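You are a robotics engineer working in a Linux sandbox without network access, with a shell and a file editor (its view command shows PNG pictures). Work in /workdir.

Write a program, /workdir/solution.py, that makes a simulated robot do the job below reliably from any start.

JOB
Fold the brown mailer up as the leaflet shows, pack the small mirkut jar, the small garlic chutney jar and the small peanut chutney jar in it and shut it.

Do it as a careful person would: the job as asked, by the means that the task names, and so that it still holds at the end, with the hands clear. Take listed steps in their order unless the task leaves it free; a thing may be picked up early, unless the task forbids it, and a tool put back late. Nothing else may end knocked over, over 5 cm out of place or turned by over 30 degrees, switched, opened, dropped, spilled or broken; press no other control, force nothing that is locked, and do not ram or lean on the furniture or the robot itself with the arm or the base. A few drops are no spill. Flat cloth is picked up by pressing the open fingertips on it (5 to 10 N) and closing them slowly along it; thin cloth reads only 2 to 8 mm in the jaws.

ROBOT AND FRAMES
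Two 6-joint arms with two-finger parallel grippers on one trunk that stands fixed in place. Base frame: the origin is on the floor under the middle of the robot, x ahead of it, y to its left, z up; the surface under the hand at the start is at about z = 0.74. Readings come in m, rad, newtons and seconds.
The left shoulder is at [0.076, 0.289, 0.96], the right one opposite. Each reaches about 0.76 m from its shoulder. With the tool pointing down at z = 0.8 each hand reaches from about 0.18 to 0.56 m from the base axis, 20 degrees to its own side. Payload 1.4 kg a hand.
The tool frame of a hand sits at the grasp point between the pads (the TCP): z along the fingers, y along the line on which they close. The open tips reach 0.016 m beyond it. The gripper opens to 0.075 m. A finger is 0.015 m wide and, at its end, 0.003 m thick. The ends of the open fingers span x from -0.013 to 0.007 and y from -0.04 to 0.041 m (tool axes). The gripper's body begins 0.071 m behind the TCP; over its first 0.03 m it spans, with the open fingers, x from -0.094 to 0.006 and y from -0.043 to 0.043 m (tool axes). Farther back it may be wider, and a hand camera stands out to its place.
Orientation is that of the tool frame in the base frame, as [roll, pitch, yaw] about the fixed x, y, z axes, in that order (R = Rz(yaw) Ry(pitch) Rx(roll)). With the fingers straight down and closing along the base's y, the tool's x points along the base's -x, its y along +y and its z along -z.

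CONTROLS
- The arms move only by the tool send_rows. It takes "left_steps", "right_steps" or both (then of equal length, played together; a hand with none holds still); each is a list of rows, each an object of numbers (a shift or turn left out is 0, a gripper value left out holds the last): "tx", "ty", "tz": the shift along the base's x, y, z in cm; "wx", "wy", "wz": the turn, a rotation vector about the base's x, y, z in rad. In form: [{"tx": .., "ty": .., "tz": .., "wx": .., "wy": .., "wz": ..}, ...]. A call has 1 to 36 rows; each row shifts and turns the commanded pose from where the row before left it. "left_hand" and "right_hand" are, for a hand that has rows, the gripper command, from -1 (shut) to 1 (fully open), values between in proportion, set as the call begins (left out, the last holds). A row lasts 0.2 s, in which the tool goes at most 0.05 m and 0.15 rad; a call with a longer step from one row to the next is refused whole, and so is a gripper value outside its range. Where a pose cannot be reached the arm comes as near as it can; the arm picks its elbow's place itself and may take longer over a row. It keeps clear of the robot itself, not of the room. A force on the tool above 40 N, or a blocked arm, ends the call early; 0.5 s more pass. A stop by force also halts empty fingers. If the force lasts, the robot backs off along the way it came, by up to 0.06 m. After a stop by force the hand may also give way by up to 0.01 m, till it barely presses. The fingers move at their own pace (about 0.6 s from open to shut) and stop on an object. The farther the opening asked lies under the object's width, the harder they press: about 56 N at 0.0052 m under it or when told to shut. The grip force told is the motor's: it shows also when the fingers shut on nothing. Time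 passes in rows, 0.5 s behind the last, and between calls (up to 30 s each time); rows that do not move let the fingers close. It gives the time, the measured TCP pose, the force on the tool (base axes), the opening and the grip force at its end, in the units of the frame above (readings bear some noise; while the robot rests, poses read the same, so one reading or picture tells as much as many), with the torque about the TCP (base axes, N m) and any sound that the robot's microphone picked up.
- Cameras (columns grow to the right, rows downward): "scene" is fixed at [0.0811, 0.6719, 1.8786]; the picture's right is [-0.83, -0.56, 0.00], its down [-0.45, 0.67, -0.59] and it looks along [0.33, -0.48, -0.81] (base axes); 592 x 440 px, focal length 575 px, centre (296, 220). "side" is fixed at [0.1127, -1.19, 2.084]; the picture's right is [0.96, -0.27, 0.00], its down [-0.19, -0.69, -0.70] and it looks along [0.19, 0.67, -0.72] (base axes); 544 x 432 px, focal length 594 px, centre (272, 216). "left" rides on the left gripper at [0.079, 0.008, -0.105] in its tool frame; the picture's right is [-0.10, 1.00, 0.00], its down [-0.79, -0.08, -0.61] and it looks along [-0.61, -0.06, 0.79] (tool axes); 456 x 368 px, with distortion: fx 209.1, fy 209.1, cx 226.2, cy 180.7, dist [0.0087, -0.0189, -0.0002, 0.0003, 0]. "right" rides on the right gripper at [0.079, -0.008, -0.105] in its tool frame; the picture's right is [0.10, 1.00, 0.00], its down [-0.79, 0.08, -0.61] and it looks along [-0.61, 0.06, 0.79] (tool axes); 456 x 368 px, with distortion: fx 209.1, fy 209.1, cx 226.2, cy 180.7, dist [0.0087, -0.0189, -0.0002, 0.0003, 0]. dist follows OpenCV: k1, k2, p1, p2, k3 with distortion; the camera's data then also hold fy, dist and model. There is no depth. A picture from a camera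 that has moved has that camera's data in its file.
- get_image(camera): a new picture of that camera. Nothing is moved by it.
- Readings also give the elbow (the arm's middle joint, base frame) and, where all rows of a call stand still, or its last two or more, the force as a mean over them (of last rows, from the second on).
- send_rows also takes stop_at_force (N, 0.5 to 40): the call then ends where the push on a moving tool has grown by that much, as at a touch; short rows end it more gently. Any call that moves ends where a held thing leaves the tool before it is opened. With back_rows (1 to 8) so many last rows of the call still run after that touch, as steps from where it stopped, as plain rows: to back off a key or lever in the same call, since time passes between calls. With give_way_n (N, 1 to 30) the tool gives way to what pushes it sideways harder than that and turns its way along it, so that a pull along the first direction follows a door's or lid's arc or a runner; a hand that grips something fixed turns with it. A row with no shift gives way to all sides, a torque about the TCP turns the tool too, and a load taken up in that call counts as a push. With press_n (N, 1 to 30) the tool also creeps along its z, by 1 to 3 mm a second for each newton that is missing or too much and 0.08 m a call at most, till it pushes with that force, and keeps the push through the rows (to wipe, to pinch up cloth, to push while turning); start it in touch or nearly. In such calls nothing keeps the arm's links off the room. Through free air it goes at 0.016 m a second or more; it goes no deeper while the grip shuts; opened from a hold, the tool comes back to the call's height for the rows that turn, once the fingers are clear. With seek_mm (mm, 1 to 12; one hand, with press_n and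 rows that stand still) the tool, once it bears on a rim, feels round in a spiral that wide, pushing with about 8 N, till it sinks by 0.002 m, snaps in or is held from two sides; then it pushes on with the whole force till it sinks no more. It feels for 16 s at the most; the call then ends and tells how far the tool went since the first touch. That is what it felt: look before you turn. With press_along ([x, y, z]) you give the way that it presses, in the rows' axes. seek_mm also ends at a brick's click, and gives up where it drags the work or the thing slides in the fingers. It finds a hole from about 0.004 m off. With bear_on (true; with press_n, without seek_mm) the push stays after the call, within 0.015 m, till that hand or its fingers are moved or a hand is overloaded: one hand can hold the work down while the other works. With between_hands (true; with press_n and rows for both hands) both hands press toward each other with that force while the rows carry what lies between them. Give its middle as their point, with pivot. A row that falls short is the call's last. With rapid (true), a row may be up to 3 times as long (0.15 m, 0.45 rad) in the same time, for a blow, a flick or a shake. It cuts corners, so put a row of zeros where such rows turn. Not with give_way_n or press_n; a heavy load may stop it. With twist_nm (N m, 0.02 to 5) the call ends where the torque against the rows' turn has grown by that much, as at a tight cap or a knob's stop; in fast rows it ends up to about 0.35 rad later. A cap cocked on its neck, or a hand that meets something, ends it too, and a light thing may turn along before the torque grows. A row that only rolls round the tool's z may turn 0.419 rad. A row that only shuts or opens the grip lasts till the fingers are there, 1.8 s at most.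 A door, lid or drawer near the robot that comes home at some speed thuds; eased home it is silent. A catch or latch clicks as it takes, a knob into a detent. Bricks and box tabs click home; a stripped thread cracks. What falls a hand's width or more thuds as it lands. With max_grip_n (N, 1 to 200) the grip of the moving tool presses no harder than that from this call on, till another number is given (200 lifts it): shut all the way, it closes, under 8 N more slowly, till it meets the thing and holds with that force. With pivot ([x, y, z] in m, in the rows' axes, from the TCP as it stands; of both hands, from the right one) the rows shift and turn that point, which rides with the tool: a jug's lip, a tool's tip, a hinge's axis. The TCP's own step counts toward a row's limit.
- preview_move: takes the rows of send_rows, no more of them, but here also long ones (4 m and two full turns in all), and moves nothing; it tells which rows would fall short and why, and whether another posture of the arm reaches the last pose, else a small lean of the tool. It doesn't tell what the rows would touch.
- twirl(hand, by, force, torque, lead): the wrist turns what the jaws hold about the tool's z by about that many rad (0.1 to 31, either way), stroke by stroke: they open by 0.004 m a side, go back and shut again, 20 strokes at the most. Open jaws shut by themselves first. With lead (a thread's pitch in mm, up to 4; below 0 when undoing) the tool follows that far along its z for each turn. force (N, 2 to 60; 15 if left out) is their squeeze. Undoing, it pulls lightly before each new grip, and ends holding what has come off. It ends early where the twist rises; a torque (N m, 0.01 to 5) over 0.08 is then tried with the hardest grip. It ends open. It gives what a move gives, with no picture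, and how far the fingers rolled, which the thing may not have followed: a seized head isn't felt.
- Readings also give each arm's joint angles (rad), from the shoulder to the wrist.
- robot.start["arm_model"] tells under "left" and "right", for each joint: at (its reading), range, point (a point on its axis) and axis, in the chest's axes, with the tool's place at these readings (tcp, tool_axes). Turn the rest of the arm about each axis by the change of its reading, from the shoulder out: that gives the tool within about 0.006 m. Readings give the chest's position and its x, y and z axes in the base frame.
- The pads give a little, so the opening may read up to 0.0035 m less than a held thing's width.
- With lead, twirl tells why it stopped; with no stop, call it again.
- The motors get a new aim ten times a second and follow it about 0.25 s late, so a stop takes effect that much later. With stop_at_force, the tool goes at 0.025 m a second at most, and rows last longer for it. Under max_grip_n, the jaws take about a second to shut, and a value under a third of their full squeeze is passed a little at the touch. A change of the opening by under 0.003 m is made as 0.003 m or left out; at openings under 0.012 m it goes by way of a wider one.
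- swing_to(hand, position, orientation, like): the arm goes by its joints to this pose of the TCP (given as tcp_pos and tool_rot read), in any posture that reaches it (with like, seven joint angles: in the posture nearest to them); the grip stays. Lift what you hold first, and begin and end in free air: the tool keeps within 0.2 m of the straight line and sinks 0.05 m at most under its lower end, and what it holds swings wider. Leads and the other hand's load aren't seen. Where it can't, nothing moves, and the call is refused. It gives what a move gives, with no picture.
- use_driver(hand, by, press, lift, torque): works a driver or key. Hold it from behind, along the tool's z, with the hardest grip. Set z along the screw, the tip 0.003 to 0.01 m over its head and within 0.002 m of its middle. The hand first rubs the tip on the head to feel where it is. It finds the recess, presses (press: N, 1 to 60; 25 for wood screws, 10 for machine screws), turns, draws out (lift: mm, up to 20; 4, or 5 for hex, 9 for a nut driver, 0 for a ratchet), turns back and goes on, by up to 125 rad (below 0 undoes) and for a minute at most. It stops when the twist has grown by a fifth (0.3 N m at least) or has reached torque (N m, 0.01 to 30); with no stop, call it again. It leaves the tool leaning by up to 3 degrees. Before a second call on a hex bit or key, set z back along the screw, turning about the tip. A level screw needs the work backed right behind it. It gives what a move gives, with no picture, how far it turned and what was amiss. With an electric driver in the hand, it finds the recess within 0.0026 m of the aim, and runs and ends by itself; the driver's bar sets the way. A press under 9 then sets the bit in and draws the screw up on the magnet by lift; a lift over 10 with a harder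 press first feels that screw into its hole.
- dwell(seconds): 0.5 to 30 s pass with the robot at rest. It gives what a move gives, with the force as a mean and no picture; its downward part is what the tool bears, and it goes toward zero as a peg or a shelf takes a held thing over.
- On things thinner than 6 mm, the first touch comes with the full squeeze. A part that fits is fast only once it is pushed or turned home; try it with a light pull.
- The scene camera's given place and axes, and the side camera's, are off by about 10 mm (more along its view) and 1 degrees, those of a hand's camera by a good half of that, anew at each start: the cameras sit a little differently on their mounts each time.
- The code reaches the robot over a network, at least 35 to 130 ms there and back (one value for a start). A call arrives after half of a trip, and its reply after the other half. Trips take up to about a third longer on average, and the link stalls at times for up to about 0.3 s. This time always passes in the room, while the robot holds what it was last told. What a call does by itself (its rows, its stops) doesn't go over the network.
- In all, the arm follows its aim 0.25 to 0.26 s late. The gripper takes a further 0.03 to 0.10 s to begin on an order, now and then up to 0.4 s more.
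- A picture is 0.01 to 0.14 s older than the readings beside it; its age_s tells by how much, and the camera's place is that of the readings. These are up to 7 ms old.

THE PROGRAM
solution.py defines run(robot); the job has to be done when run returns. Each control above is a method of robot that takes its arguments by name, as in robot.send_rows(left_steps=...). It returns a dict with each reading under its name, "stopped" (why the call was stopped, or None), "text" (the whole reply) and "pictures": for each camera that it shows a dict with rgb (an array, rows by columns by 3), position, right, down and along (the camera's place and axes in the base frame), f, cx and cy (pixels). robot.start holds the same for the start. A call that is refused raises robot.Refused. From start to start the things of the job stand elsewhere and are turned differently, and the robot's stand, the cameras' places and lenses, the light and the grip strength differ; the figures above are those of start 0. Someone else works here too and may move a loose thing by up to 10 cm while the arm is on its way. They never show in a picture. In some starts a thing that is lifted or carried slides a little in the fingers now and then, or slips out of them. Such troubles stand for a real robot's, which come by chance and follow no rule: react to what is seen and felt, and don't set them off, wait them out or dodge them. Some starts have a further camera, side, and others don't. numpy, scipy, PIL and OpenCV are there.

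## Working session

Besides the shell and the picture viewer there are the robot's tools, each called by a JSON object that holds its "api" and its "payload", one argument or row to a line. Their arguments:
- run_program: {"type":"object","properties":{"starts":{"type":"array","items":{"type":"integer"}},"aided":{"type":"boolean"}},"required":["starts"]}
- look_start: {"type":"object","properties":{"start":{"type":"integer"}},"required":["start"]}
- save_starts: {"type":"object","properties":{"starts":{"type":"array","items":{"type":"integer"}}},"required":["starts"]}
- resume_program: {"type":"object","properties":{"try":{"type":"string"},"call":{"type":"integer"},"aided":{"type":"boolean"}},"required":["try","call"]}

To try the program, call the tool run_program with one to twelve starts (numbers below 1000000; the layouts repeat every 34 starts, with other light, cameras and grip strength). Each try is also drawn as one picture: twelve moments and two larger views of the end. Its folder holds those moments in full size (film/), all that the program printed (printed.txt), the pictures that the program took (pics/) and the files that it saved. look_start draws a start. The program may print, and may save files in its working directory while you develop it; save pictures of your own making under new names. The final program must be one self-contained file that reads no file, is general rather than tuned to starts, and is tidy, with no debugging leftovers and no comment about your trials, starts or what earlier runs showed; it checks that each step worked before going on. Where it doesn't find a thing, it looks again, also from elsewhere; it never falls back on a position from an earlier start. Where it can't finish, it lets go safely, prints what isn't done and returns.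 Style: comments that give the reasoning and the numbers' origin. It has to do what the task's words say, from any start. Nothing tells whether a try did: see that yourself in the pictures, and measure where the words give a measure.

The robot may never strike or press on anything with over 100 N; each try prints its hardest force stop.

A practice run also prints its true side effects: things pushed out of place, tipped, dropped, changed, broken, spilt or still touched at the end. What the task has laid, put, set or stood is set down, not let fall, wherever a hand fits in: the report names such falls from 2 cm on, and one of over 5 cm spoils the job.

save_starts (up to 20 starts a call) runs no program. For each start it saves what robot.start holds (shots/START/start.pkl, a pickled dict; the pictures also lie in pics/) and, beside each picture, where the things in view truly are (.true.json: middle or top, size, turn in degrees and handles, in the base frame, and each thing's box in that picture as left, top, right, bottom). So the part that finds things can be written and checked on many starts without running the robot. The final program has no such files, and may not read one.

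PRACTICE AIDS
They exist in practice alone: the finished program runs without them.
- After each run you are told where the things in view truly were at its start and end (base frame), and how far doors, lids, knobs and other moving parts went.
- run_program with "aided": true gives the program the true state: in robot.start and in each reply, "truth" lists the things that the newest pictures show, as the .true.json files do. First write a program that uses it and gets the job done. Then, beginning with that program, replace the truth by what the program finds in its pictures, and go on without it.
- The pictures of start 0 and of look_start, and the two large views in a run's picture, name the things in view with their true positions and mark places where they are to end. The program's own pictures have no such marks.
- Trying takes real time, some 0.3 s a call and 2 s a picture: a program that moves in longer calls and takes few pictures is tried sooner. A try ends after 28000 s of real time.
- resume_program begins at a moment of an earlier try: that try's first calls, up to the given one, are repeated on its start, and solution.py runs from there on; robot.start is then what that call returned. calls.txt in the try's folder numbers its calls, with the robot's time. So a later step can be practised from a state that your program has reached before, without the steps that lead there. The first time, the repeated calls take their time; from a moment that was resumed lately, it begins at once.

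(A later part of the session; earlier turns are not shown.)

```bash
cd /workdir; cat src/a_base.py src/b_mailer.py src/d_arm.py
```

```text
"""Fold a flat roll-end mailer, pack three jars in it and shut it.

Lengths are in metres unless a name or comment says mm; angles that describe the
mailer or the lean of a hand are in degrees. Poses are 4 x 4 matrices.
"""
import re

import cv2
import numpy as np
from scipy.optimize import least_squares
from scipy.spatial.transform import Rotation

X, Y, Z = np.eye(3)
TABLE = 0.74      # height of the work surface
ROW = 0.2         # seconds that a row of send_rows lasts
MAX_GAP = 0.075   # the gripper's full opening
TIP = 0.016       # the fingertips reach this far beyond the TCP


class Unfinished(Exception):
    """A step could not be done; the text says which."""


class Blocked(Unfinished):
    """A motion could not be made or was cut short."""


# ---------------------------------------------------------------- geometry

def unit(v):
    v = np.asarray(v, float)
    return v / np.linalg.norm(v, axis=-1, keepdims=True)


def exp(w):
    """Rotation matrix of a rotation vector."""
    return cv2.Rodrigues(np.asarray(w, float))[0]


def log(R):
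    """Rotation vector of a rotation matrix."""
    return Rotation.from_matrix(R[:3, :3]).as_rotvec()


def turn(axis, degrees):
    return exp(np.asarray(axis, float) * np.radians(degrees))


def pose(R=np.eye(3), p=(0, 0, 0)):
    T = np.eye(4)
    T[:3, :3], T[:3, 3] = R, p
    return T


def inverse(T):
    return pose(T[:3, :3].T, -T[:3, :3].T @ T[:3, 3])


def apply(T, points):
    return np.asarray(points, float) @ T[:3, :3].T + T[:3, 3]


def about(point, R):
    """The motion that turns by R about a point."""
    return pose(R, point - R @ point)


def nudged(T, x):
    """T shifted by x[:3] and turned in place by x[3:]."""
    return pose(exp(x[3:6]) @ T[:3, :3], T[:3, 3] + x[:3])


def offset(A, B):
    """The six numbers by which B has to be nudged to become A."""
    return np.r_[A[:3, 3] - B[:3, 3], log(A[:3, :3] @ B[:3, :3].T)]


def on_table(x, y, yaw):
    return pose(turn(Z, yaw), (x, y, TABLE))


def yaw_of(T):
    return np.degrees(np.arctan2(T[1, 0], T[0, 0]))


def mm(*v):
    return np.array(v, float) / 1000


def cs(degrees):
    return np.cos(np.radians(degrees)), np.sin(np.radians(degrees))


def raised(T, height):
    return pose(p=mm(0, 0, height)) @ T


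def ramp(v, low, high):
    return np.clip((v - low) / (high - low), 0, 1)


def jacobian(f, x, r):
    return np.column_stack([(f(x + 1e-5 * e) - r) / 1e-5 for e in np.eye(len(x))])


# ---------------------------------------------------------------- the mailer
# The mailer's frame has its origin under the middle of the bottom panel, x toward the
# lid, y to the left. All figures are the die-cut's dimensions in mm, as it lies flat.

CARD = 0.003  # thickness


class Panel:
    def __init__(self, parent, crease, outward, outline):
        self.parent = parent
        self.crease = mm(*crease, 1.5)       # creases run in the card's middle plane
        self.outward = np.asarray(outward, float)
        self.axis = np.cross(outward, Z)     # a positive angle folds the panel up
        self.outline = np.array([mm(x, y, 1.5) for x, y in outline])


def cut_panels():
    def whole(half):
        return half + [(x, -y) for x, y in half[::-1]]

    panels = {
        'bottom': Panel(None, (0, 0), X, whole([(-56.5, 98.2), (56.5, 98.2)])),
        'front': Panel('bottom', (-56.5, 0), -X,
                       whole([(-113, 4), (-116, 8), (-123.5, 11.5), (-123.5, 95), (-56.5, 95)])),
        'back': Panel('bottom', (56.5, 0), X, whole([(56.5, 95), (123.5, 95)])),
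        'lid': Panel('back', (123.5, 0), X, whole([(123.5, 87.7), (234, 87.7)])),
        'tuck': Panel('lid', (234, 0), X, whole([(234, 83), (276, 83), (285, 80), (292.5, 73.5), (296, 63)])),
    }
    ear = [(60.5, 95), (60.5, 144), (64, 147.5), (106, 147.5), (119.8, 123), (121.7, 95)]
    wing = [(127, 87.7), (131, 104), (140, 119), (155, 133), (174, 145.5), (208, 145.5), (228, 87.7)]
    for side, s in (('left', 1), ('right', -1)):
        for name, parent, crease, outline in (
                ('front ear', 'front', 95, [(-x, y) for x, y in ear]),
                ('back ear', 'back', 95, ear),
                ('outer', 'bottom', 98.2, [(-58, 98.2), (-58, 165.5), (58, 165.5), (58, 98.2)]),
                ('rim', side + ' outer', 165.3, [(-54, 165.3), (-54, 172), (54, 172), (54, 165.3)]),
                ('inner', side + ' rim', 172, [(-54, 172), (-51, 237), (51, 237), (54, 172)]),
                ('wing', 'lid', 87.7, wing)):
            panels[f'{side} {name}'] = Panel(parent, (0, s * crease), s * Y, [(x, s * y) for x, y in outline])
    return panels


PANELS = cut_panels()


def fold(angles):
    """For each panel, the motion from its flat place to its folded one."""
    frames = {'bottom': np.eye(4)}
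    for name, panel in PANELS.items():
        if panel.parent:
            frames[name] = frames[panel.parent] @ about(panel.crease, turn(panel.axis, angles.get(name, 0)))
    return frames


def cut_edges(step=5):
    """Points along the flat blank's outer edge, their outward normals and their panels."""
    polygons = {name: (p.outline[:, :2] * 1000).astype('f') for name, p in PANELS.items()}
    points, normals, owners = [], [], []
    for name, polygon in polygons.items():
        sense = np.sign(cv2.contourArea(polygon, True))
        for a, b in zip(polygon, np.roll(polygon, -1, 0)):
            normal = sense * unit([b[1] - a[1], a[0] - b[0]])
            n = max(1, int(np.linalg.norm(b - a) / step))
            for t in (np.arange(n) + 0.5) / n:
                p = a + t * (b - a)
                # Slits narrower than 6 mm show no clean table colour.
                if all(cv2.pointPolygonTest(other, tuple(map(float, p + normal * d)), False) < 0
                       for other in polygons.values() for d in (1, 6)):
                    points.append(mm(*p, 1.5))
                    normals.append([*normal, 0])
                    owners.append(name)
    return np.array(points), np.array(normals), np.array(owners)


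EDGE_POINTS, EDGE_NORMALS, EDGE_OWNERS = cut_edges()


# ---------------------------------------------------------------- arms

# The corners of a hand, in its tool frame: tips, gripper body, camera and wrist.
HAND_CORNERS = np.array([mm(x, s * y, z) for s in (1, -1) for x, y, z in (
    (0, 41, 16), (6, 45, -68), (-94, 45, -68), (6, 45, -101), (-94, 45, -101), (98, 20, -97), (98, 20, -124),
    (-10, 34, -200), (-78, 34, -200))])


def over_deck(T):
    """How far a hand at T stays from the robot's deck, which fills x < 0.15 and z < 0.845."""
    return (apply(T, HAND_CORNERS)[:, ::2] - [0.15, 0.845]).max(1).min()


class Arm:
    """One arm's kinematics, with the errors of its readings.

    The readings come from the motors. The true tool pose follows from them by an offset
    in each joint and a small shift of the arm's foot; both are fitted to pictures.
    """
    JOINTS = [0, 1, 3, 4, 5, 6]  # the third of the seven readings is a fixed link
    STIFFNESS = np.array([75, 75, 80, 10, 10.5, 5])  # N m per radian that a joint trails its command

    def __init__(self, side, start):
        model, chest = start['arm_model'][side], np.array(start['chest position'])
        self.side = side
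        self.rest = np.array(model['at'])[self.JOINTS]
        self.limits = np.array(model['range'])[self.JOINTS]
        self.limits[2, 0] = 0.35  # the elbow is straight at 0.24 rad: stay on this side of that
        self.pivots = np.array(model['point'])[self.JOINTS] + chest
        self.axes = unit(np.array(model['axis'])[self.JOINTS])
        self.rest_tool = pose(Rotation.from_matrix(np.array(model['tool_axes']).T).as_matrix(),
                              model['tcp'] + chest)
        self.errors = np.zeros(12)
        self.sightings = []
        self.read(start)
        self.mount = inverse(self.reading) @ given_pose(start['pictures'][side])
        self.resync()

    def read(self, reply):
        def get(name):
            return np.array(reply[f'{self.side}_{name}'])
        self.reading = pose(Rotation.from_euler('xyz', get('tool_rot')).as_matrix(), get('tcp_pos'))
        self.q = get('joint angles')[self.JOINTS]
        self.gap = float(get('finger_gap'))
        self.force = get('ft_force')

    def resync(self):
        """Take the arm's place as its command, as the robot does after a stop."""
        self.command, self.command_q = self.reading, self.q
        self.load = np.zeros(3)  # the force at the fingertips that the commands make up for
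        self.lead = np.zeros(6)  # how far the joints' commands run ahead for it

    def take_up(self, most):
        """Make up for the present effort in the commands to come, up to `most` newtons."""
        effort = self.effort
        self.load = effort * min(1, most / (np.linalg.norm(effort) + 1e-9))

    def chain(self, q):
        """Tool pose, and each joint's pivot and axis, at these joint angles."""
        T, pivots, axes = np.eye(4), [], []
        for pivot, axis, angle in zip(self.pivots, self.axes, q - self.rest):
            pivots.append(T[:3, :3] @ pivot + T[:3, 3])
            axes.append(T[:3, :3] @ axis)
            T = T @ about(pivot, exp(axis * angle))
        return T @ self.rest_tool, np.array(pivots), np.array(axes)

    def solve(self, T, q):
        """Joint angles near q for the tool pose T, and by how much they miss it (m)."""
        best, damping = None, 2e-5
        for _ in range(40):
            now, pivots, axes = self.chain(q)
            miss = offset(T, now) * [1, 1, 1, 0.2, 0.2, 0.2]  # a radian counts as 0.2 m
            if best is None or np.linalg.norm(miss) < np.linalg.norm(best[1]):
                best = (q, miss, np.vstack([np.cross(axes, now[:3, 3] - pivots).T, 0.2 * axes.T]))
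                damping = max(2e-5, damping / 3)
            else:
                damping *= 8
            q, miss, J = best
            if np.linalg.norm(miss) < 2e-5 or damping > 1:
                break
            # A joint that would run on into its limit takes no part in the step.
            pull = J.T @ miss
            J = J * ~((q <= self.limits[:, 0]) & (pull < 0) | (q >= self.limits[:, 1]) & (pull > 0))
            step = J.T @ np.linalg.solve(J @ J.T + damping * np.eye(6), miss)
            q = np.clip(q + step * min(1, 0.4 / (np.abs(step).max() + 1e-9)), *self.limits.T)
        return best[0], np.linalg.norm(best[1])

    def foot(self, errors):
        return pose(p=errors[6:9]) @ about(self.pivots[0], exp(errors[9:]))

    def true(self, reading, q, errors=None):
        errors = self.errors if errors is None else errors
        return self.foot(errors) @ self.chain(q + errors[:6])[0] @ inverse(self.chain(q)[0]) @ reading

    @property
    def tool(self):
        """Where the tool truly is."""
        return self.true(self.reading, self.q)

    @property
    def aim(self):
        """Where the tool is meant to be."""
        q = self.command_q - self.lead
        return self.true(self.chain(q)[0] @ inverse(self.chain(self.command_q)[0]) @ self.command, q)

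    def levers(self, q, at=(0, 0, TIP)):
        """Each joint's torque for a newton along each axis at the tool point `at`."""
        T, pivots, axes = self.chain(q + self.errors[:6])
        return np.cross(axes, apply(T, at) - pivots)

    def force_for(self, shift):
        """The force at the fingertips that moves them by this much in the soft joints."""
        levers = self.levers(self.q)
        # At full stretch the arm is rigid one way; 2000 N/m bounds the answer there.
        return np.linalg.solve(levers.T @ (levers / self.STIFFNESS[:, None]) + np.eye(3) / 2000, shift)

    @property
    def lag(self):
        """From the fingertips to where they are meant to be."""
        return apply(self.aim, TIP * Z) - apply(self.tool, TIP * Z)

    @property
    def effort(self):
        """The force that the fingertips exert, as the joints' give shows it."""
        return self.load + self.force_for(self.lag)

    def command_for(self, T, q):
        """The command that truly gives T, its joint angles, and the miss if out of reach."""
        flexed = inverse(self.foot(self.errors)) @ T
        limits = self.limits
        self.limits = limits + self.errors[:6, None] + [0.02, -0.02]
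        q, miss = self.solve(flexed, q + self.errors[:6])
        self.limits = limits
        q = q - self.errors[:6]
        return self.chain(q)[0], q, miss

    def posture(self, T):
        """Joint angles for T with the elbow up, from no matter where, and the miss."""
        reach = T[:3, 3] - 0.2 * T[:3, 2] - self.pivots[0]
        tries = []
        for roll in (0, 1.5, -1.5):
            q = np.array([-np.arctan2(reach[1], reach[0]) * -self.axes[0, 2], 0.8, 1.5, 0.5, np.pi / 2, roll])
            tries.append(self.command_for(T, q)[1:])
            if tries[-1][1] < 1e-4:
                break
        return min(tries, key=lambda t: t[1])

    def ease(self, T):
        """How far the joints stay from their limits at T (rad); below 0 if it is out of reach."""
        if over_deck(T) < 0.012:
            return -1
        q, miss = self.posture(T)
        return -1 - miss if miss > 0.001 else np.minimum(q - self.limits[:, 0], self.limits[:, 1] - q).min()

    def bearing(self, point):
        """The heading from the arm's foot to a point."""
        return np.degrees(np.arctan2(*(point - self.pivots[0])[1::-1]))

    def pushing(self, T, force, at=(0, 0, TIP)):
        """The pose to aim for so that the tool, held up at T, pushes with this force at its point `at`."""
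        q, _ = self.posture(T)
        ahead = q + self.levers(q, at) @ np.asarray(force, float) / self.STIFFNESS
        return self.true(self.chain(ahead)[0], ahead) @ inverse(self.true(self.chain(q)[0], q)) @ T

    def calibrate(self):
        """Fit the errors to the camera poses sighted so far; returns the largest miss at the fingertips."""
        # Expected sizes: 2 degrees a joint; 20 mm and 1 degree at the foot.
        expected = np.r_[[0.035] * 6, [0.02] * 3, 0.015, 0.015, 0.03]

        def misses(errors):
            return np.concatenate([weight @ offset(seen, self.true(reading, q, errors) @ self.mount)
                                   for reading, q, seen, weight in self.sightings] + [errors / expected])
        self.errors = least_squares(misses, self.errors, loss='soft_l1', f_scale=2, x_scale=1e-2, xtol=1e-4).x
        return max(np.linalg.norm(offset(seen @ inverse(self.mount), self.true(reading, q))[:3])
                   for reading, q, seen, _ in self.sightings)


def hand(point, heading=0, lean=0, spin=0, at=(0, 0, TIP), side=0):
    """A tool pose that has the tool point `at` on `point`.

    The fingers point down, swung by `side` to the left of `heading` and by `lean` toward it. With spin 0 the camera
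    trails and the fingers close across the heading; spin turns the tool about its own
    axis, anticlockwise as seen from above.
    """
    R = turn(Z, heading) @ turn(Y, -lean) @ turn(X, side) @ turn(Z, spin) @ np.diag([-1.0, 1.0, -1.0])
    return pose(R, np.asarray(point, float) - R @ np.asarray(at, float))


def blend(A, B, t):
    return nudged(A, t * offset(B, A))


class Rig:
    """The robot, moved and seen in true coordinates."""
    carrying = False
    clicks = 0

    def __init__(self, robot):
        self.robot = robot
        self.arms = {side: Arm(side, robot.start) for side in ('left', 'right')}
        self.left, self.right = self.arms.values()
        self.fixed = {name: given_pose(picture) for name, picture in robot.start['pictures'].items()
                      if name not in self.arms}
        self.reply = robot.start

    def look(self, camera):
        picture = self.robot.get_image(camera=camera)['pictures'][camera]
        if camera in self.fixed:
            return View(picture, self.fixed[camera])
        arm = self.arms[camera]
        return View(picture, arm.tool @ arm.mount)

    def take(self, reply):
        self.reply = reply
        self.clicks += reply.get('heard', '').count('click')
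        for arm in self.arms.values():
            arm.read(reply)

    def move(self, paths, speed=0.15, hold=0, gaps=None, **options):
        """Lead each arm of `paths` through its poses, in step; False if it was stopped."""
        paths = {arm: [path] if isinstance(path, np.ndarray) else list(path) for arm, path in paths.items()}
        tracks = {arm: [arm.aim] for arm in paths}
        for k in range(max(1, *map(len, paths.values()))):
            legs = {arm: (tracks[arm][-1], path[k] if k < len(path) else tracks[arm][-1])
                    for arm, path in paths.items()}
            spans = np.array([offset(b, a) for a, b in legs.values()])
            # A row may turn 0.15 rad; slow moves also turn more slowly.
            n = max(np.linalg.norm(spans[:, :3], axis=1).max() / (speed * ROW),
                    np.linalg.norm(spans[:, 3:], axis=1).max() / min(0.135, 0.05 + speed))
            n = max(1, int(np.ceil(n - 0.01)))
            for arm, (a, b) in legs.items():
                tracks[arm] += [blend(a, b, (i + 1) / n) for i in range(n)]
        plans = {arm: [(arm.command, arm.command_q)] for arm in paths}
        for poses in zip(*[track[1:] for track in tracks.values()]):
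            goals = []
            for arm, T in zip(paths, poses):
                _, q, miss = arm.command_for(T, plans[arm][-1][1] - arm.lead)
                if miss > 0.02:
                    raise Blocked('a place is out of reach')
                arm.lead = arm.levers(q) @ arm.load / arm.STIFFNESS
                goals.append(np.clip(q + arm.lead, *(arm.limits + [0.01, -0.01]).T))
            # Near the edge of its reach an arm swings more than the path asks: add rows there.
            spans = np.array([offset(arm.chain(q)[0], plans[arm][-1][0]) for arm, q in zip(paths, goals)])
            n = int(np.ceil(max(np.linalg.norm(spans[:, :3], axis=1).max() / 0.049,
                                np.linalg.norm(spans[:, 3:], axis=1).max() / 0.148, 1)))
            for arm, q in zip(paths, goals):
                begin, end = plans[arm][-1][0], arm.chain(q)[0]
                plans[arm] += [(blend(begin, end, (i + 1) / n), q) for i in range(n)]
        for plan in plans.values():
            plan += plan[-1:] * hold
        return self.play(plans, gaps or {}, options)

    def swing(self, goals, speed=0.25, hold=0, gaps=None):
        """Take each arm to its pose by turning its joints evenly; for free air only."""
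        paths = {}
        for arm, T in goals.items():
            q, miss = arm.posture(T)
            if miss > 0.02:
                raise Blocked('a place is out of reach')
            paths[arm], arm.load, arm.lead = (arm.command_q, q), np.zeros(3), np.zeros(6)
        n = 0
        while True:  # as many rows as it takes to keep each within the limits of a row
            n += 1
            plans = {arm: [(arm.chain(q)[0], q) for q in np.linspace(*ends, n + 1)] for arm, ends in paths.items()}
            for arm, plan in plans.items():
                plan[0] = (arm.command, arm.command_q)
            spans = np.array([offset(b[0], a[0]) for plan in plans.values() for a, b in zip(plan, plan[1:])])
            excess = max(np.linalg.norm(spans[:, :3], axis=1).max() / min(0.049, speed * ROW),
                         np.linalg.norm(spans[:, 3:], axis=1).max() / 0.148)
            if excess <= 1:
                break
            n = max(n, int(n * excess) - 1) if n < 3 else n
        for plan in plans.values():
            plan += plan[-1:] * hold
        return self.play(plans, gaps or {}, {})

    def play(self, plans, gaps, options):
        """Send the rows between the planned commands, 36 a call; False if they were cut short."""
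        while len(next(iter(plans.values()))) > 1:
            call = dict(options)
            for arm, plan in plans.items():
                steps = [offset(b[0], a[0]) * [100, 100, 100, 1, 1, 1] for a, b in zip(plan[:36], plan[1:])]
                call[arm.side + '_steps'] = [dict(zip(('tx', 'ty', 'tz', 'wx', 'wy', 'wz'), np.round(s, 6).tolist()))
                                             for s in steps]
                if arm in gaps:
                    call[arm.side + '_hand'] = float(np.clip(2 * gaps[arm] / MAX_GAP - 1, -1, 1))
            self.take(self.robot.send_rows(**call))
            stopped, done = self.reply['stopped'] or '', len(steps)
            slipped = 'left the tool' in stopped
            if slipped and not self.carrying:
                # Card that turns between the fingers counts as lost, which also takes the push off
                # the other hand. Lead both back to the plan.
                done = min(done, int(re.search(r'row (\d+)', stopped).group(1)))
                for arm in self.arms.values():
                    rest = plans.get(arm, [(arm.command, arm.command_q)] * len(next(iter(plans.values()))))[done:]
                    arm.resync()
                    call[arm] = [(blend(arm.command, rest[0][0], t), rest[0][1]) for t in np.arange(5) / 5] + rest
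                plans = {arm: call[arm] for arm in self.arms.values()}
            elif stopped or any('out of reach' in key for key in self.reply):
                for arm in self.arms.values():
                    arm.resync()
                if 'stop_at_force' in options or self.carrying:
                    return False
                raise Blocked('a hand was stopped: ' + (stopped or 'out of reach'))
            else:
                plans = {arm: plan[done:] for arm, plan in plans.items()}
                for arm, plan in plans.items():
                    arm.command, arm.command_q = plan[0]
        return True

    def grip(self, gaps, hold=3, **options):
        """Set the openings of these arms and wait for the fingers."""
        return self.move({arm: [] for arm in gaps}, hold=hold, gaps=gaps, **options)

    def follow(self, paths, most, speed=0.1, gaps=None, **options):
        """As move, but after each pose the arms take up the load that held them back,
        up to `most` newtons, so that they keep to their paths under it."""
        paths = {arm: [path] if isinstance(path, np.ndarray) else list(path) for arm, path in paths.items()}
        for k in range(max(map(len, paths.values()))):
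            if not self.move({arm: path[k:k + 1] for arm, path in paths.items()}, speed, gaps=gaps, **options):
                return False
            for arm in paths:
                arm.take_up(most)
        return True

    def settle(self, *arms, most=5, within=0.0015):
        """Bring the fingertips to where they are meant to be, with `most` newtons at most."""
        for _ in range(3):
            if max(np.linalg.norm(arm.lag) for arm in arms) < within:
                break
            for arm in arms:
                arm.take_up(most)
            self.move({arm: [] for arm in arms}, hold=1)

    def dwell(self, seconds):
        self.take(self.robot.dwell(seconds=seconds))
```

```bash
cd /workdir; cat src/f_fold.py
```

```text
# ---------------------------------------------------------------- folding

class Steps:
    """The steps of the job. Places are given in mm in the mailer's frame."""

    def __init__(self, rig, box):
        self.rig, self.box, self.angles = rig, box, {}

    def at(self, point, heading=0, lean=0, spin=0, side=0, at=(0, 0, 16)):
        return self.box @ hand(mm(*point), heading, lean, spin, mm(*at), side)

    def push(self, arm, T, force, at=(0, 0, 16)):
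        return arm.pushing(T, self.box[:3, :3] @ np.array(force, float), mm(*at))

    def home(self, arm):
        """High over the box's front corner, from where the hand's camera sees all of it."""
        s = sign(arm)
        return self.at((-80, s * 125, 200), -s * 52, 25)

    def go_home(self):
        self.rig.swing({arm: self.home(arm) for arm in self.rig.arms.values()}, gaps=dict.fromkeys(self.rig.arms.values(), MAX_GAP))

    def shifted(self, T, x, y, z):
        return pose(p=self.box[:3, :3] @ mm(x, y, z)) @ T

    def hold_down(self, arm, hold, force):
        """Press the shut fingers of an arm that hovers over `hold` on the card there."""
        self.rig.move({arm: [raised(hold, 75), raised(hold, 14)]})
        self.rig.settle(arm, within=0.002)
        self.rig.move({arm: [hold, self.push(arm, hold, force)]}, speed=0.04)

    def hover(self, hold):
        """Above the walls and clear of the upright lid."""
        return self.shifted(hold, -40, 0, 120)

    def let_go(self, arm, hold):
        self.rig.move({arm: [hold, raised(hold, 75), self.hover(hold)]})

    def hold_inside(self, arm, y=58):
        s = sign(arm)
        return self.at((10, s * y, 3), 0, 13, -s * 90, -s * 15)

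    def hold_bottom(self, arm):
        s = sign(arm)
        return self.at((6, s * 47, 3), 0, 13, -s * 90, -s * 24)

    def hold_flap(self, arm):
        s = sign(arm)
        return self.at((-5, s * 160, 3), 0, 6, side=-s * 28)

    def raise_front(self, seconds=12):
        rig, left, right = self.rig, self.rig.left, self.rig.right
        pad = (0, 27, 16)
        hold = self.at((105, 5, 3), 0, 10, 0, -30)

        def edge(x, z, lean=5):
            return self.at((x, -45, z), 0, lean, 90, 22, pad)

        def arc(angle, along, across, lean=5, radius=180):
            c, s = cs(angle)
            return self.push(right, edge(56.5 - radius * c, radius * s + 2, lean),
                             (along * c + across * s, 1, across * c - along * s), pad)

        def gripped(bottom, front, at=(0, 0, 16)):
            point = (56.5 - 113 * cs(bottom)[0] - 32 * cs(front)[0], -45, 113 * cs(bottom)[1] + 32 * cs(front)[1])
            return self.at(point, 0, 90 - front, 90, 22, at)

        rig.swing({left: raised(hold, 50), right: edge(-135, 50)}, gaps={left: 0, right: 0.054})
        rig.move({left: raised(hold, 8), right: edge(-133, 10)}, speed=0.1)
        rig.move({left: hold, right: edge(-133, 2)}, speed=0.03)
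        rig.move({left: self.push(left, hold, (-7, -5, -28)), right: arc(0, 0, -5)}, speed=0.06, hold=1)
        rig.move({right: [arc(*a) for a in ((0, 14, -6), (0, 14, -1), (5, 14, 1), (14, 14, 2.5), (25, 14, 3))]},
                 speed=0.06, hold=10)
        rig.move({right: [edge(-135, 80), edge(-138, 12, 18)]}, speed=0.12)
        rig.move({right: [edge(-138, 2, 18), arc(0, 0, -4, 18), arc(0, 8, -4, 18), arc(0, 8, -1, 18)]}, speed=0.05)
        rig.move({right: [arc(*a) for a in ((10, 8, 2, 20), (20, 7, 3, 25, 178), (30, 5, 3, 30, 175),
                                            (40, 2, 2, 35, 165), (50, 0, 1, 35, 150), (55, 0, 1, 35, 145))]}, speed=0.08)
        self.note('lifted')
        rig.move({right: gripped(55, 55, (0, 12, 16))}, gaps={right: 0.024}, speed=0.05)
        rig.move({right: gripped(55, 55)}, gaps={right: 0}, max_grip_n=25, speed=0.02, hold=4)
        rig.move({right: [gripped(45, 75), gripped(35, 90), gripped(30, 100)]}, speed=0.08)
        self.note('front gripped', right)
        rig.move({left: [hold, raised(hold, 70)]})
        rig.move({right: [gripped(15, 100), gripped(0, 100)], left: self.at((60, 70, 150), 0, 10, 0, -30)}, speed=0.1, hold=5)
        rig.move({right: gripped(0, 90)}, gaps={right: 0.03}, speed=0.1)
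        rig.move({right: [raised(gripped(0, 90), 60), self.at((-80, -70, 150), 0, 10, 70, 22)]})

    def set_front(self, seconds=12):
        rig, left, right = self.rig, self.rig.left, self.rig.right
        pad, begin = (0, 15, 16), min(self.angles['front'], 90)
        inside = self.at((25, 15, 3), 0, 5, 0, -25)

        def outside(angle, force=0, lean=0, radius=55, clear=1.5):
            c, s = cs(angle)
            T = self.at((-56.5 - radius * c - clear * s, -50, 1.5 + radius * s - clear * c), 0, lean, 90, 28, pad)
            return self.push(right, T, (0.8 * force * s, 0, force * c), pad)
        c, s = cs(begin)
        behind = self.at((-68 - 67 * c, -50, 67 * s - 14), 0, 0, 90, 28, pad)
        rig.swing({left: raised(inside, 110), right: raised(behind, 50)}, gaps={left: 0, right: 0.03})
        rig.move({left: raised(inside, 10), right: behind}, speed=0.1)
        rig.move({left: [inside, self.push(left, inside, (-2, -4, -18))]}, speed=0.04, hold=1)
        rig.move({right: [outside(90, 1, 0, 48), outside(105, 2), outside(125, 4, 5), outside(150, 13, 10)]}, speed=0.1)
        rig.dwell(seconds)
        self.note('front held', right)
        rig.move({right: [outside(125, 0, 5), outside(100), outside(80, 0, 0, 52, 5), outside(80, 0, 0, 110, 5)]}, speed=0.12)
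        rig.move({left: [inside, raised(inside, 110)]}, speed=0.12)

    def hook(self, angle, heading, lean, y=83):
        c, s = cs(angle)
        return self.at((56.5 + 214 * c + 7 * s, y, 214 * s - 7 * c), heading, lean, 90, at=(0, 0, -14))

    def raise_back(self, seconds=12):
        rig, left, right, hook = self.rig, self.rig.left, self.rig.right, self.hook

        def roof(angle, radius, lean, spin, force=0):
            c, s = cs(angle)
            T = self.at((56.5 + radius * c + 1.5 * s, 52, 1.5 + radius * s - 1.5 * c), -85, lean, spin, at=(6, 0, 16))
            return self.push(left, T, (-0.8 * force * s, 0, force * c))
        hold, begin = self.hold_flap(right), min(self.angles['back'] - 8, 60)
        heading, lean = np.interp(begin, (13, 60), (-55, -72)), np.interp(begin, (13, 45), (68, 80))
        rig.swing({right: self.hover(hold), left: self.at((40, 200, 190), -50, 50, 50)}, gaps={right: 0, left: 0})
        self.hold_down(right, hold, (0, 4, -18))
        rig.move({left: raised(hook(begin, heading, lean, 160), 60)})
        rig.move({left: [hook(begin, heading, lean, 160), hook(begin, heading, lean)]}, speed=0.1)
        rig.move({left: [hook(*a) for a in ((25, -60, 75), (45, -68, 80), (60, -72, 80), (75, -75, 80), (90, -78, 80),
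                                            (105, -80, 80), (118, -85, 72)) if a[0] > begin + 5]})
        self.note('hooked', left)
        down = [roof(126, 195, 50, 70), roof(130, 150, 38, 50, 2), roof(134, 110, 30, 45, 3), roof(138, 85, 25, 45, 4)]
        rig.move({left: down}, speed=0.12)
        self.note('slid', left)
        rig.move({left: roof(148, 84, 25, 45, 11)}, speed=0.08)
        rig.dwell(seconds)
        self.note('back held', left)
        rig.move({left: down[::-1] + [hook(118, -85, 72), hook(100, -80, 80), hook(80, -75, 80), hook(80, -75, 80, 170)]})
        rig.move({left: self.at((-10, 190, 200), -50, 50, 50)})
        self.let_go(right, hold)
        self.note('back')

    def fold_back_ear(self, worker, holder):
        rig, s = self.rig, sign(worker)
        name = worker.side + ' back ear'

        def ear(angle, heading, lean, spin, clear, force=0, out=38, up=20):
            panel = self.box @ fold({'back': 84, name: angle})[name]
            T = hand(apply(panel, mm(56.5 + up, s * (95 + out), -clear)), yaw_of(self.box) - s * heading, lean, -s * spin)
            return worker.pushing(T, force * panel[:3, 2])
        hold = self.hold_inside(holder)
        begin = min(0, self.angles.get(name, 0))
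        beside = ear(begin, 80, 48, -88, 18, out=68, up=35)
        rig.swing({holder: self.hover(hold), worker: self.shifted(beside, -45, s * 40, 80)}, gaps={holder: 0, worker: 0})
        self.hold_down(holder, hold, (0, s * 2, -20))
        rig.move({worker: [self.shifted(beside, -10, s * 20, 35), beside]}, speed=0.12)
        rig.settle(worker)
        rig.move({worker: ear(begin, 80, 47, -82, 22, out=33, up=24)}, speed=0.05)
        self.note('ready')
        rig.move({worker: [ear(*a, up=24) for a in ((20, 80, 47, -82, 8, 2, 34), (45, 76, 49, -84, 7, 2, 37),
                                                    (65, 60, 50, -85, 6, 2, 37))]}, speed=0.1, hold=3)
        self.note('hooked')
        rig.move({worker: [ear(45, 70, 49, -84, 10, out=42), self.at((15, s * 175, 30), -s * 70, 48, s * 84),
                           self.at((5, s * 175, 30), -s * 72, 44, -s * 10), ear(30, 75, 44, 12, 20, out=44)]})
        self.note('again')
        rig.move({worker: [ear(*a) for a in ((45, 68, 44, 18, 5, 2), (85, 58, 44, 28, 4, 2), (115, 59, 44, 26, 4, 2),
                                             (142, 60, 44, 25, 3, 2))]}, speed=0.1, hold=25)
        self.note('ear held')
        rig.move({worker: [ear(100, 58, 44, 28, 10), ear(70, 58, 44, 28, 25), self.at((10, s * 170, 110), -s * 58, 35, -s * 20)]})
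        self.let_go(holder, hold)

    def fold_front_ear(self, worker, holder):
        rig, s = self.rig, sign(worker)
        name = worker.side + ' front ear'

        def ear(angle, twist=0, front=self.angles['front']):
            grasp = pose(np.column_stack([-s * Y, np.cross(X, -s * Y), X]) @ turn(Z, s * twist), mm(-106.5, s * 126, 1.5))
            return self.box @ fold({'front': front, name: angle})[name] @ grasp
        hold, begin = self.hold_flap(holder), self.angles.get(name, 0)
        first = ear(begin + 5, 25 - begin)
        rig.swing({holder: self.hover(hold), worker: raised(first, 70)}, gaps={holder: 0, worker: 0.045})
        self.hold_down(holder, hold, (0, s * 4, -16))
        rig.move({worker: [raised(first, 40), first]}, speed=0.07)
        rig.move({worker: ear(30)}, gaps={worker: 0}, max_grip_n=15, speed=0.03, hold=3)
        rig.move({worker: [ear(a) for a in range(40, 146, 15)]}, speed=0.1, hold=25)
        rig.move({worker: [ear(a) for a in (130, 115, 100)] + [ear(84, 0, 95), ear(82, 0, 88)]}, speed=0.1)
        rig.grip({worker: 0.025})
        rig.move({worker: raised(ear(82, 0, 88), 60)}, speed=0.12)
        self.note('front ear')
        self.let_go(holder, hold)

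    def nudge_back(self):
        rig, left, hook = self.rig, self.rig.left, self.hook
        aside, hold = self.at((-10, 190, 200), -50, 50, 50), self.hold_flap(rig.right)
        rig.swing({rig.right: self.hover(hold), left: aside}, gaps={rig.right: 0, left: 0})
        self.hold_down(rig.right, hold, (0, 4, -16))
        rig.move({left: [hook(65, -72, 80, 170), hook(65, -72, 80), hook(85, -76, 80), hook(102, -80, 80),
                         hook(80, -75, 80), hook(80, -75, 80, 170), aside]}, gaps={left: 0})
        self.let_go(rig.right, hold)
        self.note('nudged')

    def lift_side(self, worker, holder):
        rig, s, gap = self.rig, sign(worker), 52
        hold = self.hold_bottom(holder)
        pad = (0, s * gap / 2, 16)

        def outer(y, z, side, lean):
            return self.at((0, s * y, z), 0, lean, 0, -s * side, pad)

        def arc(angle, along, across, side=10, lean=3, radius=139):
            c, sine = cs(angle)
            return self.push(worker, outer(98.2 + radius * c, radius * sine + 2, side, lean),
                             (0, -s * (along * c + across * sine), across * c - along * sine), pad)
        rig.swing({holder: self.hover(hold), worker: outer(247, 80, 10, 3)}, gaps={holder: 0, worker: gap / 1000})
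        self.hold_down(holder, hold, (0, s * 5, -24))
        rig.move({worker: outer(247, 14, 10, 3)}, speed=0.12)
        rig.move({worker: [outer(246, 2, 10, 3), arc(0, 0, -4)]}, speed=0.04)
        rig.move({worker: [arc(0, 10, -5), arc(0, 10, -1), arc(5, 10, 1), arc(14, 10, 1.5, 14)]}, speed=0.06)
        self.note('a14')
        rig.move({worker: [arc(*a) for a in ((25, 8, 1.5, 20, 6), (37, 5, 1.5, 25, 10, 136), (50, 2, 1.5, 30, 15, 128),
                                             (70, 0, 1.5, 28, 22, 122), (90, 0, 2, 25, 24, 120))] + [outer(76, 114, 28, 24)]},
                 speed=0.1, hold=3)
        self.note('swept', worker)
        rig.move({worker: [outer(110, 125, 25, 24), outer(150, 155, 15, 24), outer(255, 150, 5, 24), outer(255, 98, 5, 24)]})
        self.note('free')

    def roll_side(self, worker, holder):
        rig, s, clicks = self.rig, sign(worker), self.rig.clicks

        def inner(y, z, gap=52, inward=0, down=0, side=0, lean=42, x=30):
            pad = (0, -s * gap / 2, 16)
            return self.push(worker, self.at((x, s * y, z), 0, lean, 0, -s * side, pad), (0, -s * inward, -down), pad)
        rig.move({worker: [inner(200, 100, lean=30, x=5), inner(120, 108, 52, 1, 0, 8, 36, 20), inner(75, 108, 52, 3, 1, 8),
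                           inner(54, 90, 52, 3, 3, 5), inner(52, 72, 52, 2, 4), inner(53, 50, 52, 1, 3),
                           inner(55, 38, 52, 1, 2)]}, speed=0.1, hold=1)
        self.note('down', worker)
        rig.move({worker: [inner(67, 38, 34, 1, 1), inner(72, 38, 34, 0, 0)]}, speed=0.05, gaps={worker: 0.034}, max_grip_n=50)
        self.note('34', worker)
        rig.grip({worker: 0.011}, hold=6)
        self.note('closed', worker)

        def press(force, y=95):
            return self.push(worker, self.at((32, s * y, 19), 0, 44), (0, 0, -force), (0, 0, -64))
        rig.move({worker: [self.at((32, s * 95, 34), 0, 44), press(8)]}, speed=0.05)
        self.note('palm', worker)
        for force, squeeze in ((20, 14), (26, 18), (32, 25)):
            if rig.clicks >= clicks + 2:
                break
            rig.grip({worker: 0}, max_grip_n=squeeze, hold=6)
            self.note('squeezed', worker)
            rig.move({worker: press(force)}, speed=0.08, hold=1)
            self.note(f'press {force}', worker)
            rig.grip({worker: 0.014}, hold=4)
            self.note('loose', worker)
        rig.move({worker: press(0)}, speed=0.1, gaps={worker: 0.03})
        hold = self.hold_bottom(holder)
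        rig.move({worker: [self.at((5, s * 95, 60), 0, 40), self.at((-50, s * 125, 130), 0, 25)]})
        self.let_go(holder, hold)

    def pack_jar(self, name, y):
        rig, arm, lean = self.rig, self.rig.right, 27 if y > 0 else 22
        top = self.find_jar(name)
        for _ in range(4):  # look again from close by until the jar has stayed where it was
            grasp = hand(top - mm(0, 0, 26), arm.bearing(top), lean)
            rig.swing({arm: raised(grasp, 110)}, gaps={arm: 0.07})
            rig.move({arm: raised(grasp, 48)}, speed=0.1)
            rig.settle(arm)
            seen = fit_jar([rig.look(arm.side)], name, top)
            if seen is not None and np.linalg.norm(seen - top) < 0.02:
                break
            rig.move({arm: raised(grasp, 110)})
            top = self.find_jar(name)
        else:
            return
        self.note_jar(name, seen)
        grasp = pose(p=seen - top) @ grasp

        def slot(y, z):
            foot = mm(2, y, 3 + z)
            return self.box @ about(foot, turn(Y, -6)) @ hand(foot + mm(0, 0, 18), 90, lean)
        rig.move({arm: [raised(grasp, 40), grasp]}, speed=0.08, hold=1)
        self.note('at jar', arm)
        rig.grip({arm: 0}, max_grip_n=35, hold=6)
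        outside = self.shifted(slot(-50, 95), -15, -110, 0)
        rig.carrying = True
        held = rig.follow({arm: [raised(grasp, 12), raised(grasp, 85)]}, 4) and arm.gap > 0.035
        self.note('lifted', arm)
        held = held and rig.move({arm: [outside, slot(y - 6, 95)]}) and rig.move({arm: slot(y - 6, 75)}, speed=0.06, hold=1)
        if held:
            rig.settle(arm)
            rig.move({arm: [slot(y - 6, 6), slot(y, 5), slot(y, -1)]}, speed=0.06, hold=2)
            self.note('down', arm)
        rig.carrying, arm.load = False, np.zeros(3)
        if not held:
            raise Blocked('the jar has slipped')
        rig.grip({arm: 0.056}, hold=3)
        rig.move({arm: [slot(y, 35), slot(y - 10, 90), outside]}, speed=0.1)

    def note_jar(self, name, seen):
        pass

    def hold_side(self, arm):
        return self.at((-22, sign(arm) * 95, 52), 0, 50)

    def grip_side(self, arm):
        rig, hold = self.rig, self.hold_side(arm)
        rig.move({arm: raised(hold, 35)}, gaps={arm: 0.03}, speed=0.08)
        rig.settle(arm)
        rig.move({arm: hold}, speed=0.08)
        rig.grip({arm: 0}, max_grip_n=35, hold=4)
        rig.move({arm: self.push(arm, hold, (0, 0, -14))}, speed=0.08)

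    def leave_side(self, arm):
        rig, hold = self.rig, self.hold_side(arm)
        rig.move({arm: arm.tool}, speed=0.08)
        rig.grip({arm: 0.03})
        rig.move({arm: [raised(hold, 30), self.at((-50, sign(arm) * 105, 110), 0, 42), self.at((-50, sign(arm) * 190, 140), 0, 42)]})

    def fold_wing(self, worker, holder):
        rig, s, gap = self.rig, sign(worker), 70

        def wing(angle, heading, clear, out=40):
            c, sine = cs(angle)
            return self.at((57.7 - out * sine + clear * c, s * (87.7 + out * c + clear * sine), 122), -s * heading, 66,
                           at=(0, -s * gap / 2, 16))
        rig.swing({holder: raised(self.hold_side(holder), 50), worker: wing(0, 55, 0, 105)}, gaps={worker: gap / 1000})
        self.grip_side(holder)
        self.note('held', holder)
        rig.move({worker: wing(0, 55, 30, 85)}, speed=0.1)
        rig.settle(worker)
        rig.move({worker: wing(0, 55, 30, 35)}, speed=0.1)
        for step in ((20, 55, 8), (45, 55, 3), (70, 62, 1), (95, 68, 0), (120, 75, 0), (145, 78, 0)):
            rig.follow({worker: wing(*step)}, 7, speed=0.08)
        rig.settle(worker, most=7, within=0.004)
        self.note('pushed', worker)
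        worker.load = np.zeros(3)
        rig.move({worker: self.at((53, s * 55, 122), -s * 78, 66)}, gaps={worker: 0}, max_grip_n=12, speed=0.04)
        for _ in range(3):
            if worker.gap > 0.014:
                rig.grip({worker: 0}, hold=1)
        rig.dwell(1.5)
        self.note('squeezed', worker)
        rig.move({worker: [wing(130, 78, 0), wing(100, 70, 6)]}, gaps={worker: gap / 1000}, speed=0.06)
        rig.move({worker: [wing(70, 60, 10), wing(30, 55, 0, 100), self.at((-20, s * 200, 150), -s * 30, 50)]})
        self.leave_side(holder)

    def on_tuck(self, lid, tuck, gap, y, side, clear=0, out=34):
        """The left hand astride the lid's ridge, its near fingertip on the tuck."""
        panel = self.box @ fold({'back': 90, 'lid': lid, 'tuck': tuck})['tuck']
        return hand(apply(panel, mm(234 + out, y, -clear)), yaw_of(self.box), max(0, lid - 40), -90, mm(0, -gap / 2, 16), side)

    def fold_tuck(self):
        rig, left, right = self.rig, self.rig.left, self.rig.right

        def gripped(angle, lid=6, back=0):
            R = turn(Z, 35) @ np.column_stack([-X, Z, Y])
            panel = self.box @ fold({'back': 90, 'lid': lid, 'tuck': angle})['tuck']
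            return panel @ pose(R, mm(265, -50, 1.5) - R @ mm(0, 0, 16 + back))

        def peg(angle, lid=3, clear=0):
            return self.on_tuck(lid, angle, 62, 42, -32, clear, 38)
        aside = self.at((20, 130, 215), 0, 8, -90, -40)
        rig.swing({right: gripped(0, 0, 60), left: aside}, gaps={right: 0.04, left: 0.062})
        rig.settle(right, left)
        rig.move({right: gripped(0, 0)}, speed=0.08)
        rig.grip({right: 0}, max_grip_n=45, hold=5)
        self.note('tuck gripped', right)
        rig.move({right: [self.push(right, gripped(a, lid), (0, 0, -3)) for a, lid in ((5, 3), (30, 6), (55, 6), (80, 6))]}, speed=0.08)
        self.note('twisted', right)
        rig.move({left: peg(80, 6, 25)}, speed=0.12)
        rig.move({left: self.push(left, peg(80, 6), (0, 0, -4))}, speed=0.05)
        self.note('taken', left, right)
        rig.grip({right: 0.025}, hold=1)
        rig.move({right: [gripped(80, 6, 20), gripped(74, 6, 80)]}, speed=0.1)
        self.note('handed over', left)
        left.load = -5 * Z
        for angle in (90, 105, 120, 133):
            rig.follow({left: peg(angle)}, 10, speed=0.08)
            self.note(f'peg {angle}', left)
        rig.settle(left, most=10, within=0.003)
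        rig.dwell(3)
        self.note('pushed', left)
        left.load = np.zeros(3)
        rig.move({left: [peg(110), peg(85, 0), peg(70, 0, 15), aside]}, speed=0.08)
        rig.move({right: self.at((-40, -170, 200), 50, 40), left: self.shifted(aside, -60, 30, 10)})
        self.note('tuck')

    def shut(self):
        rig, left, right = self.rig, self.rig.left, self.rig.right
        begin, bent = self.angles['lid'], self.angles['tuck']

        def front(x, z=30, y=0):
            return self.at((x, y, z), 65, 62, 82, at=(6, 0, 16))

        def vee(lid, gap, tuck=113, clear=0, out=40):
            return self.on_tuck(lid, tuck, gap, 12, -42, clear, out)

        def top(angle, lean, force=0, clear=0, side=-42):
            panel, pad = self.box @ fold({'back': 90, 'lid': angle})['lid'], mm(0, 29, 16)
            T = hand(apply(panel, mm(205, 12, -clear)), yaw_of(self.box), lean, -90, pad, side)
            return left.pushing(T, -force * Z, pad)
        away = self.at((-105, -140, 130), 60, 45, 50)
        rig.swing({right: away, left: self.at((-20, 200, 170), -30, 50)}, gaps={right: 0, left: 0.058})
        rig.move({right: front(-80, 70, -100)})
        rig.move({right: [front(-75, 40, -40), front(-70)], left: [self.at((20, 170, 215), -10, 15, -70, -35), vee(begin, 58, bent, 25)]})
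        rig.settle(right, left)
        rig.move({right: front(-59), left: vee(begin, 58, bent)}, speed=0.06)
        self.note('ready', left, right)
        for tuck in (100, 113):
            rig.follow({left: vee(begin + 3, 58, tuck)}, 7, speed=0.06)
            self.note(f'tuck {tuck}', left)
        rig.move({left: vee(begin + 5, 41)}, gaps={left: 0.02}, max_grip_n=6, speed=0.025, hold=3)
        self.note('pinched', left)
        for lid in (14, 21, 28, 37, 46, 55, 64):
            if lid > begin + 5:
                gap = 1000 * left.gap
                rig.follow({left: vee(lid, gap, out=np.clip((gap - 3) / 1.02, 15, 42)), right: front(-59)}, 9, speed=0.06)
                self.note(f'lid {lid}', left, right)
        left.load, right.load = np.zeros(3), np.zeros(3)
        rig.move({left: top(72, 20, 3), right: front(-75, 40, -100)}, gaps={left: 0.058}, speed=0.08)
        self.note('in', left)
        rig.move({left: [top(82, 10, 5, side=-30), top(90, 5, 9, side=-25)]}, speed=0.06, hold=10)
        self.note('pressed', left)
        rig.move({left: [top(90, 5, side=-25), top(90, 5, 0, 80, -25)]}, speed=0.08, hold=5)
        rig.move({right: [front(-85, 70, -110), away]})
        self.note('released')

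    def note(self, tag, *arms):
        pass
```

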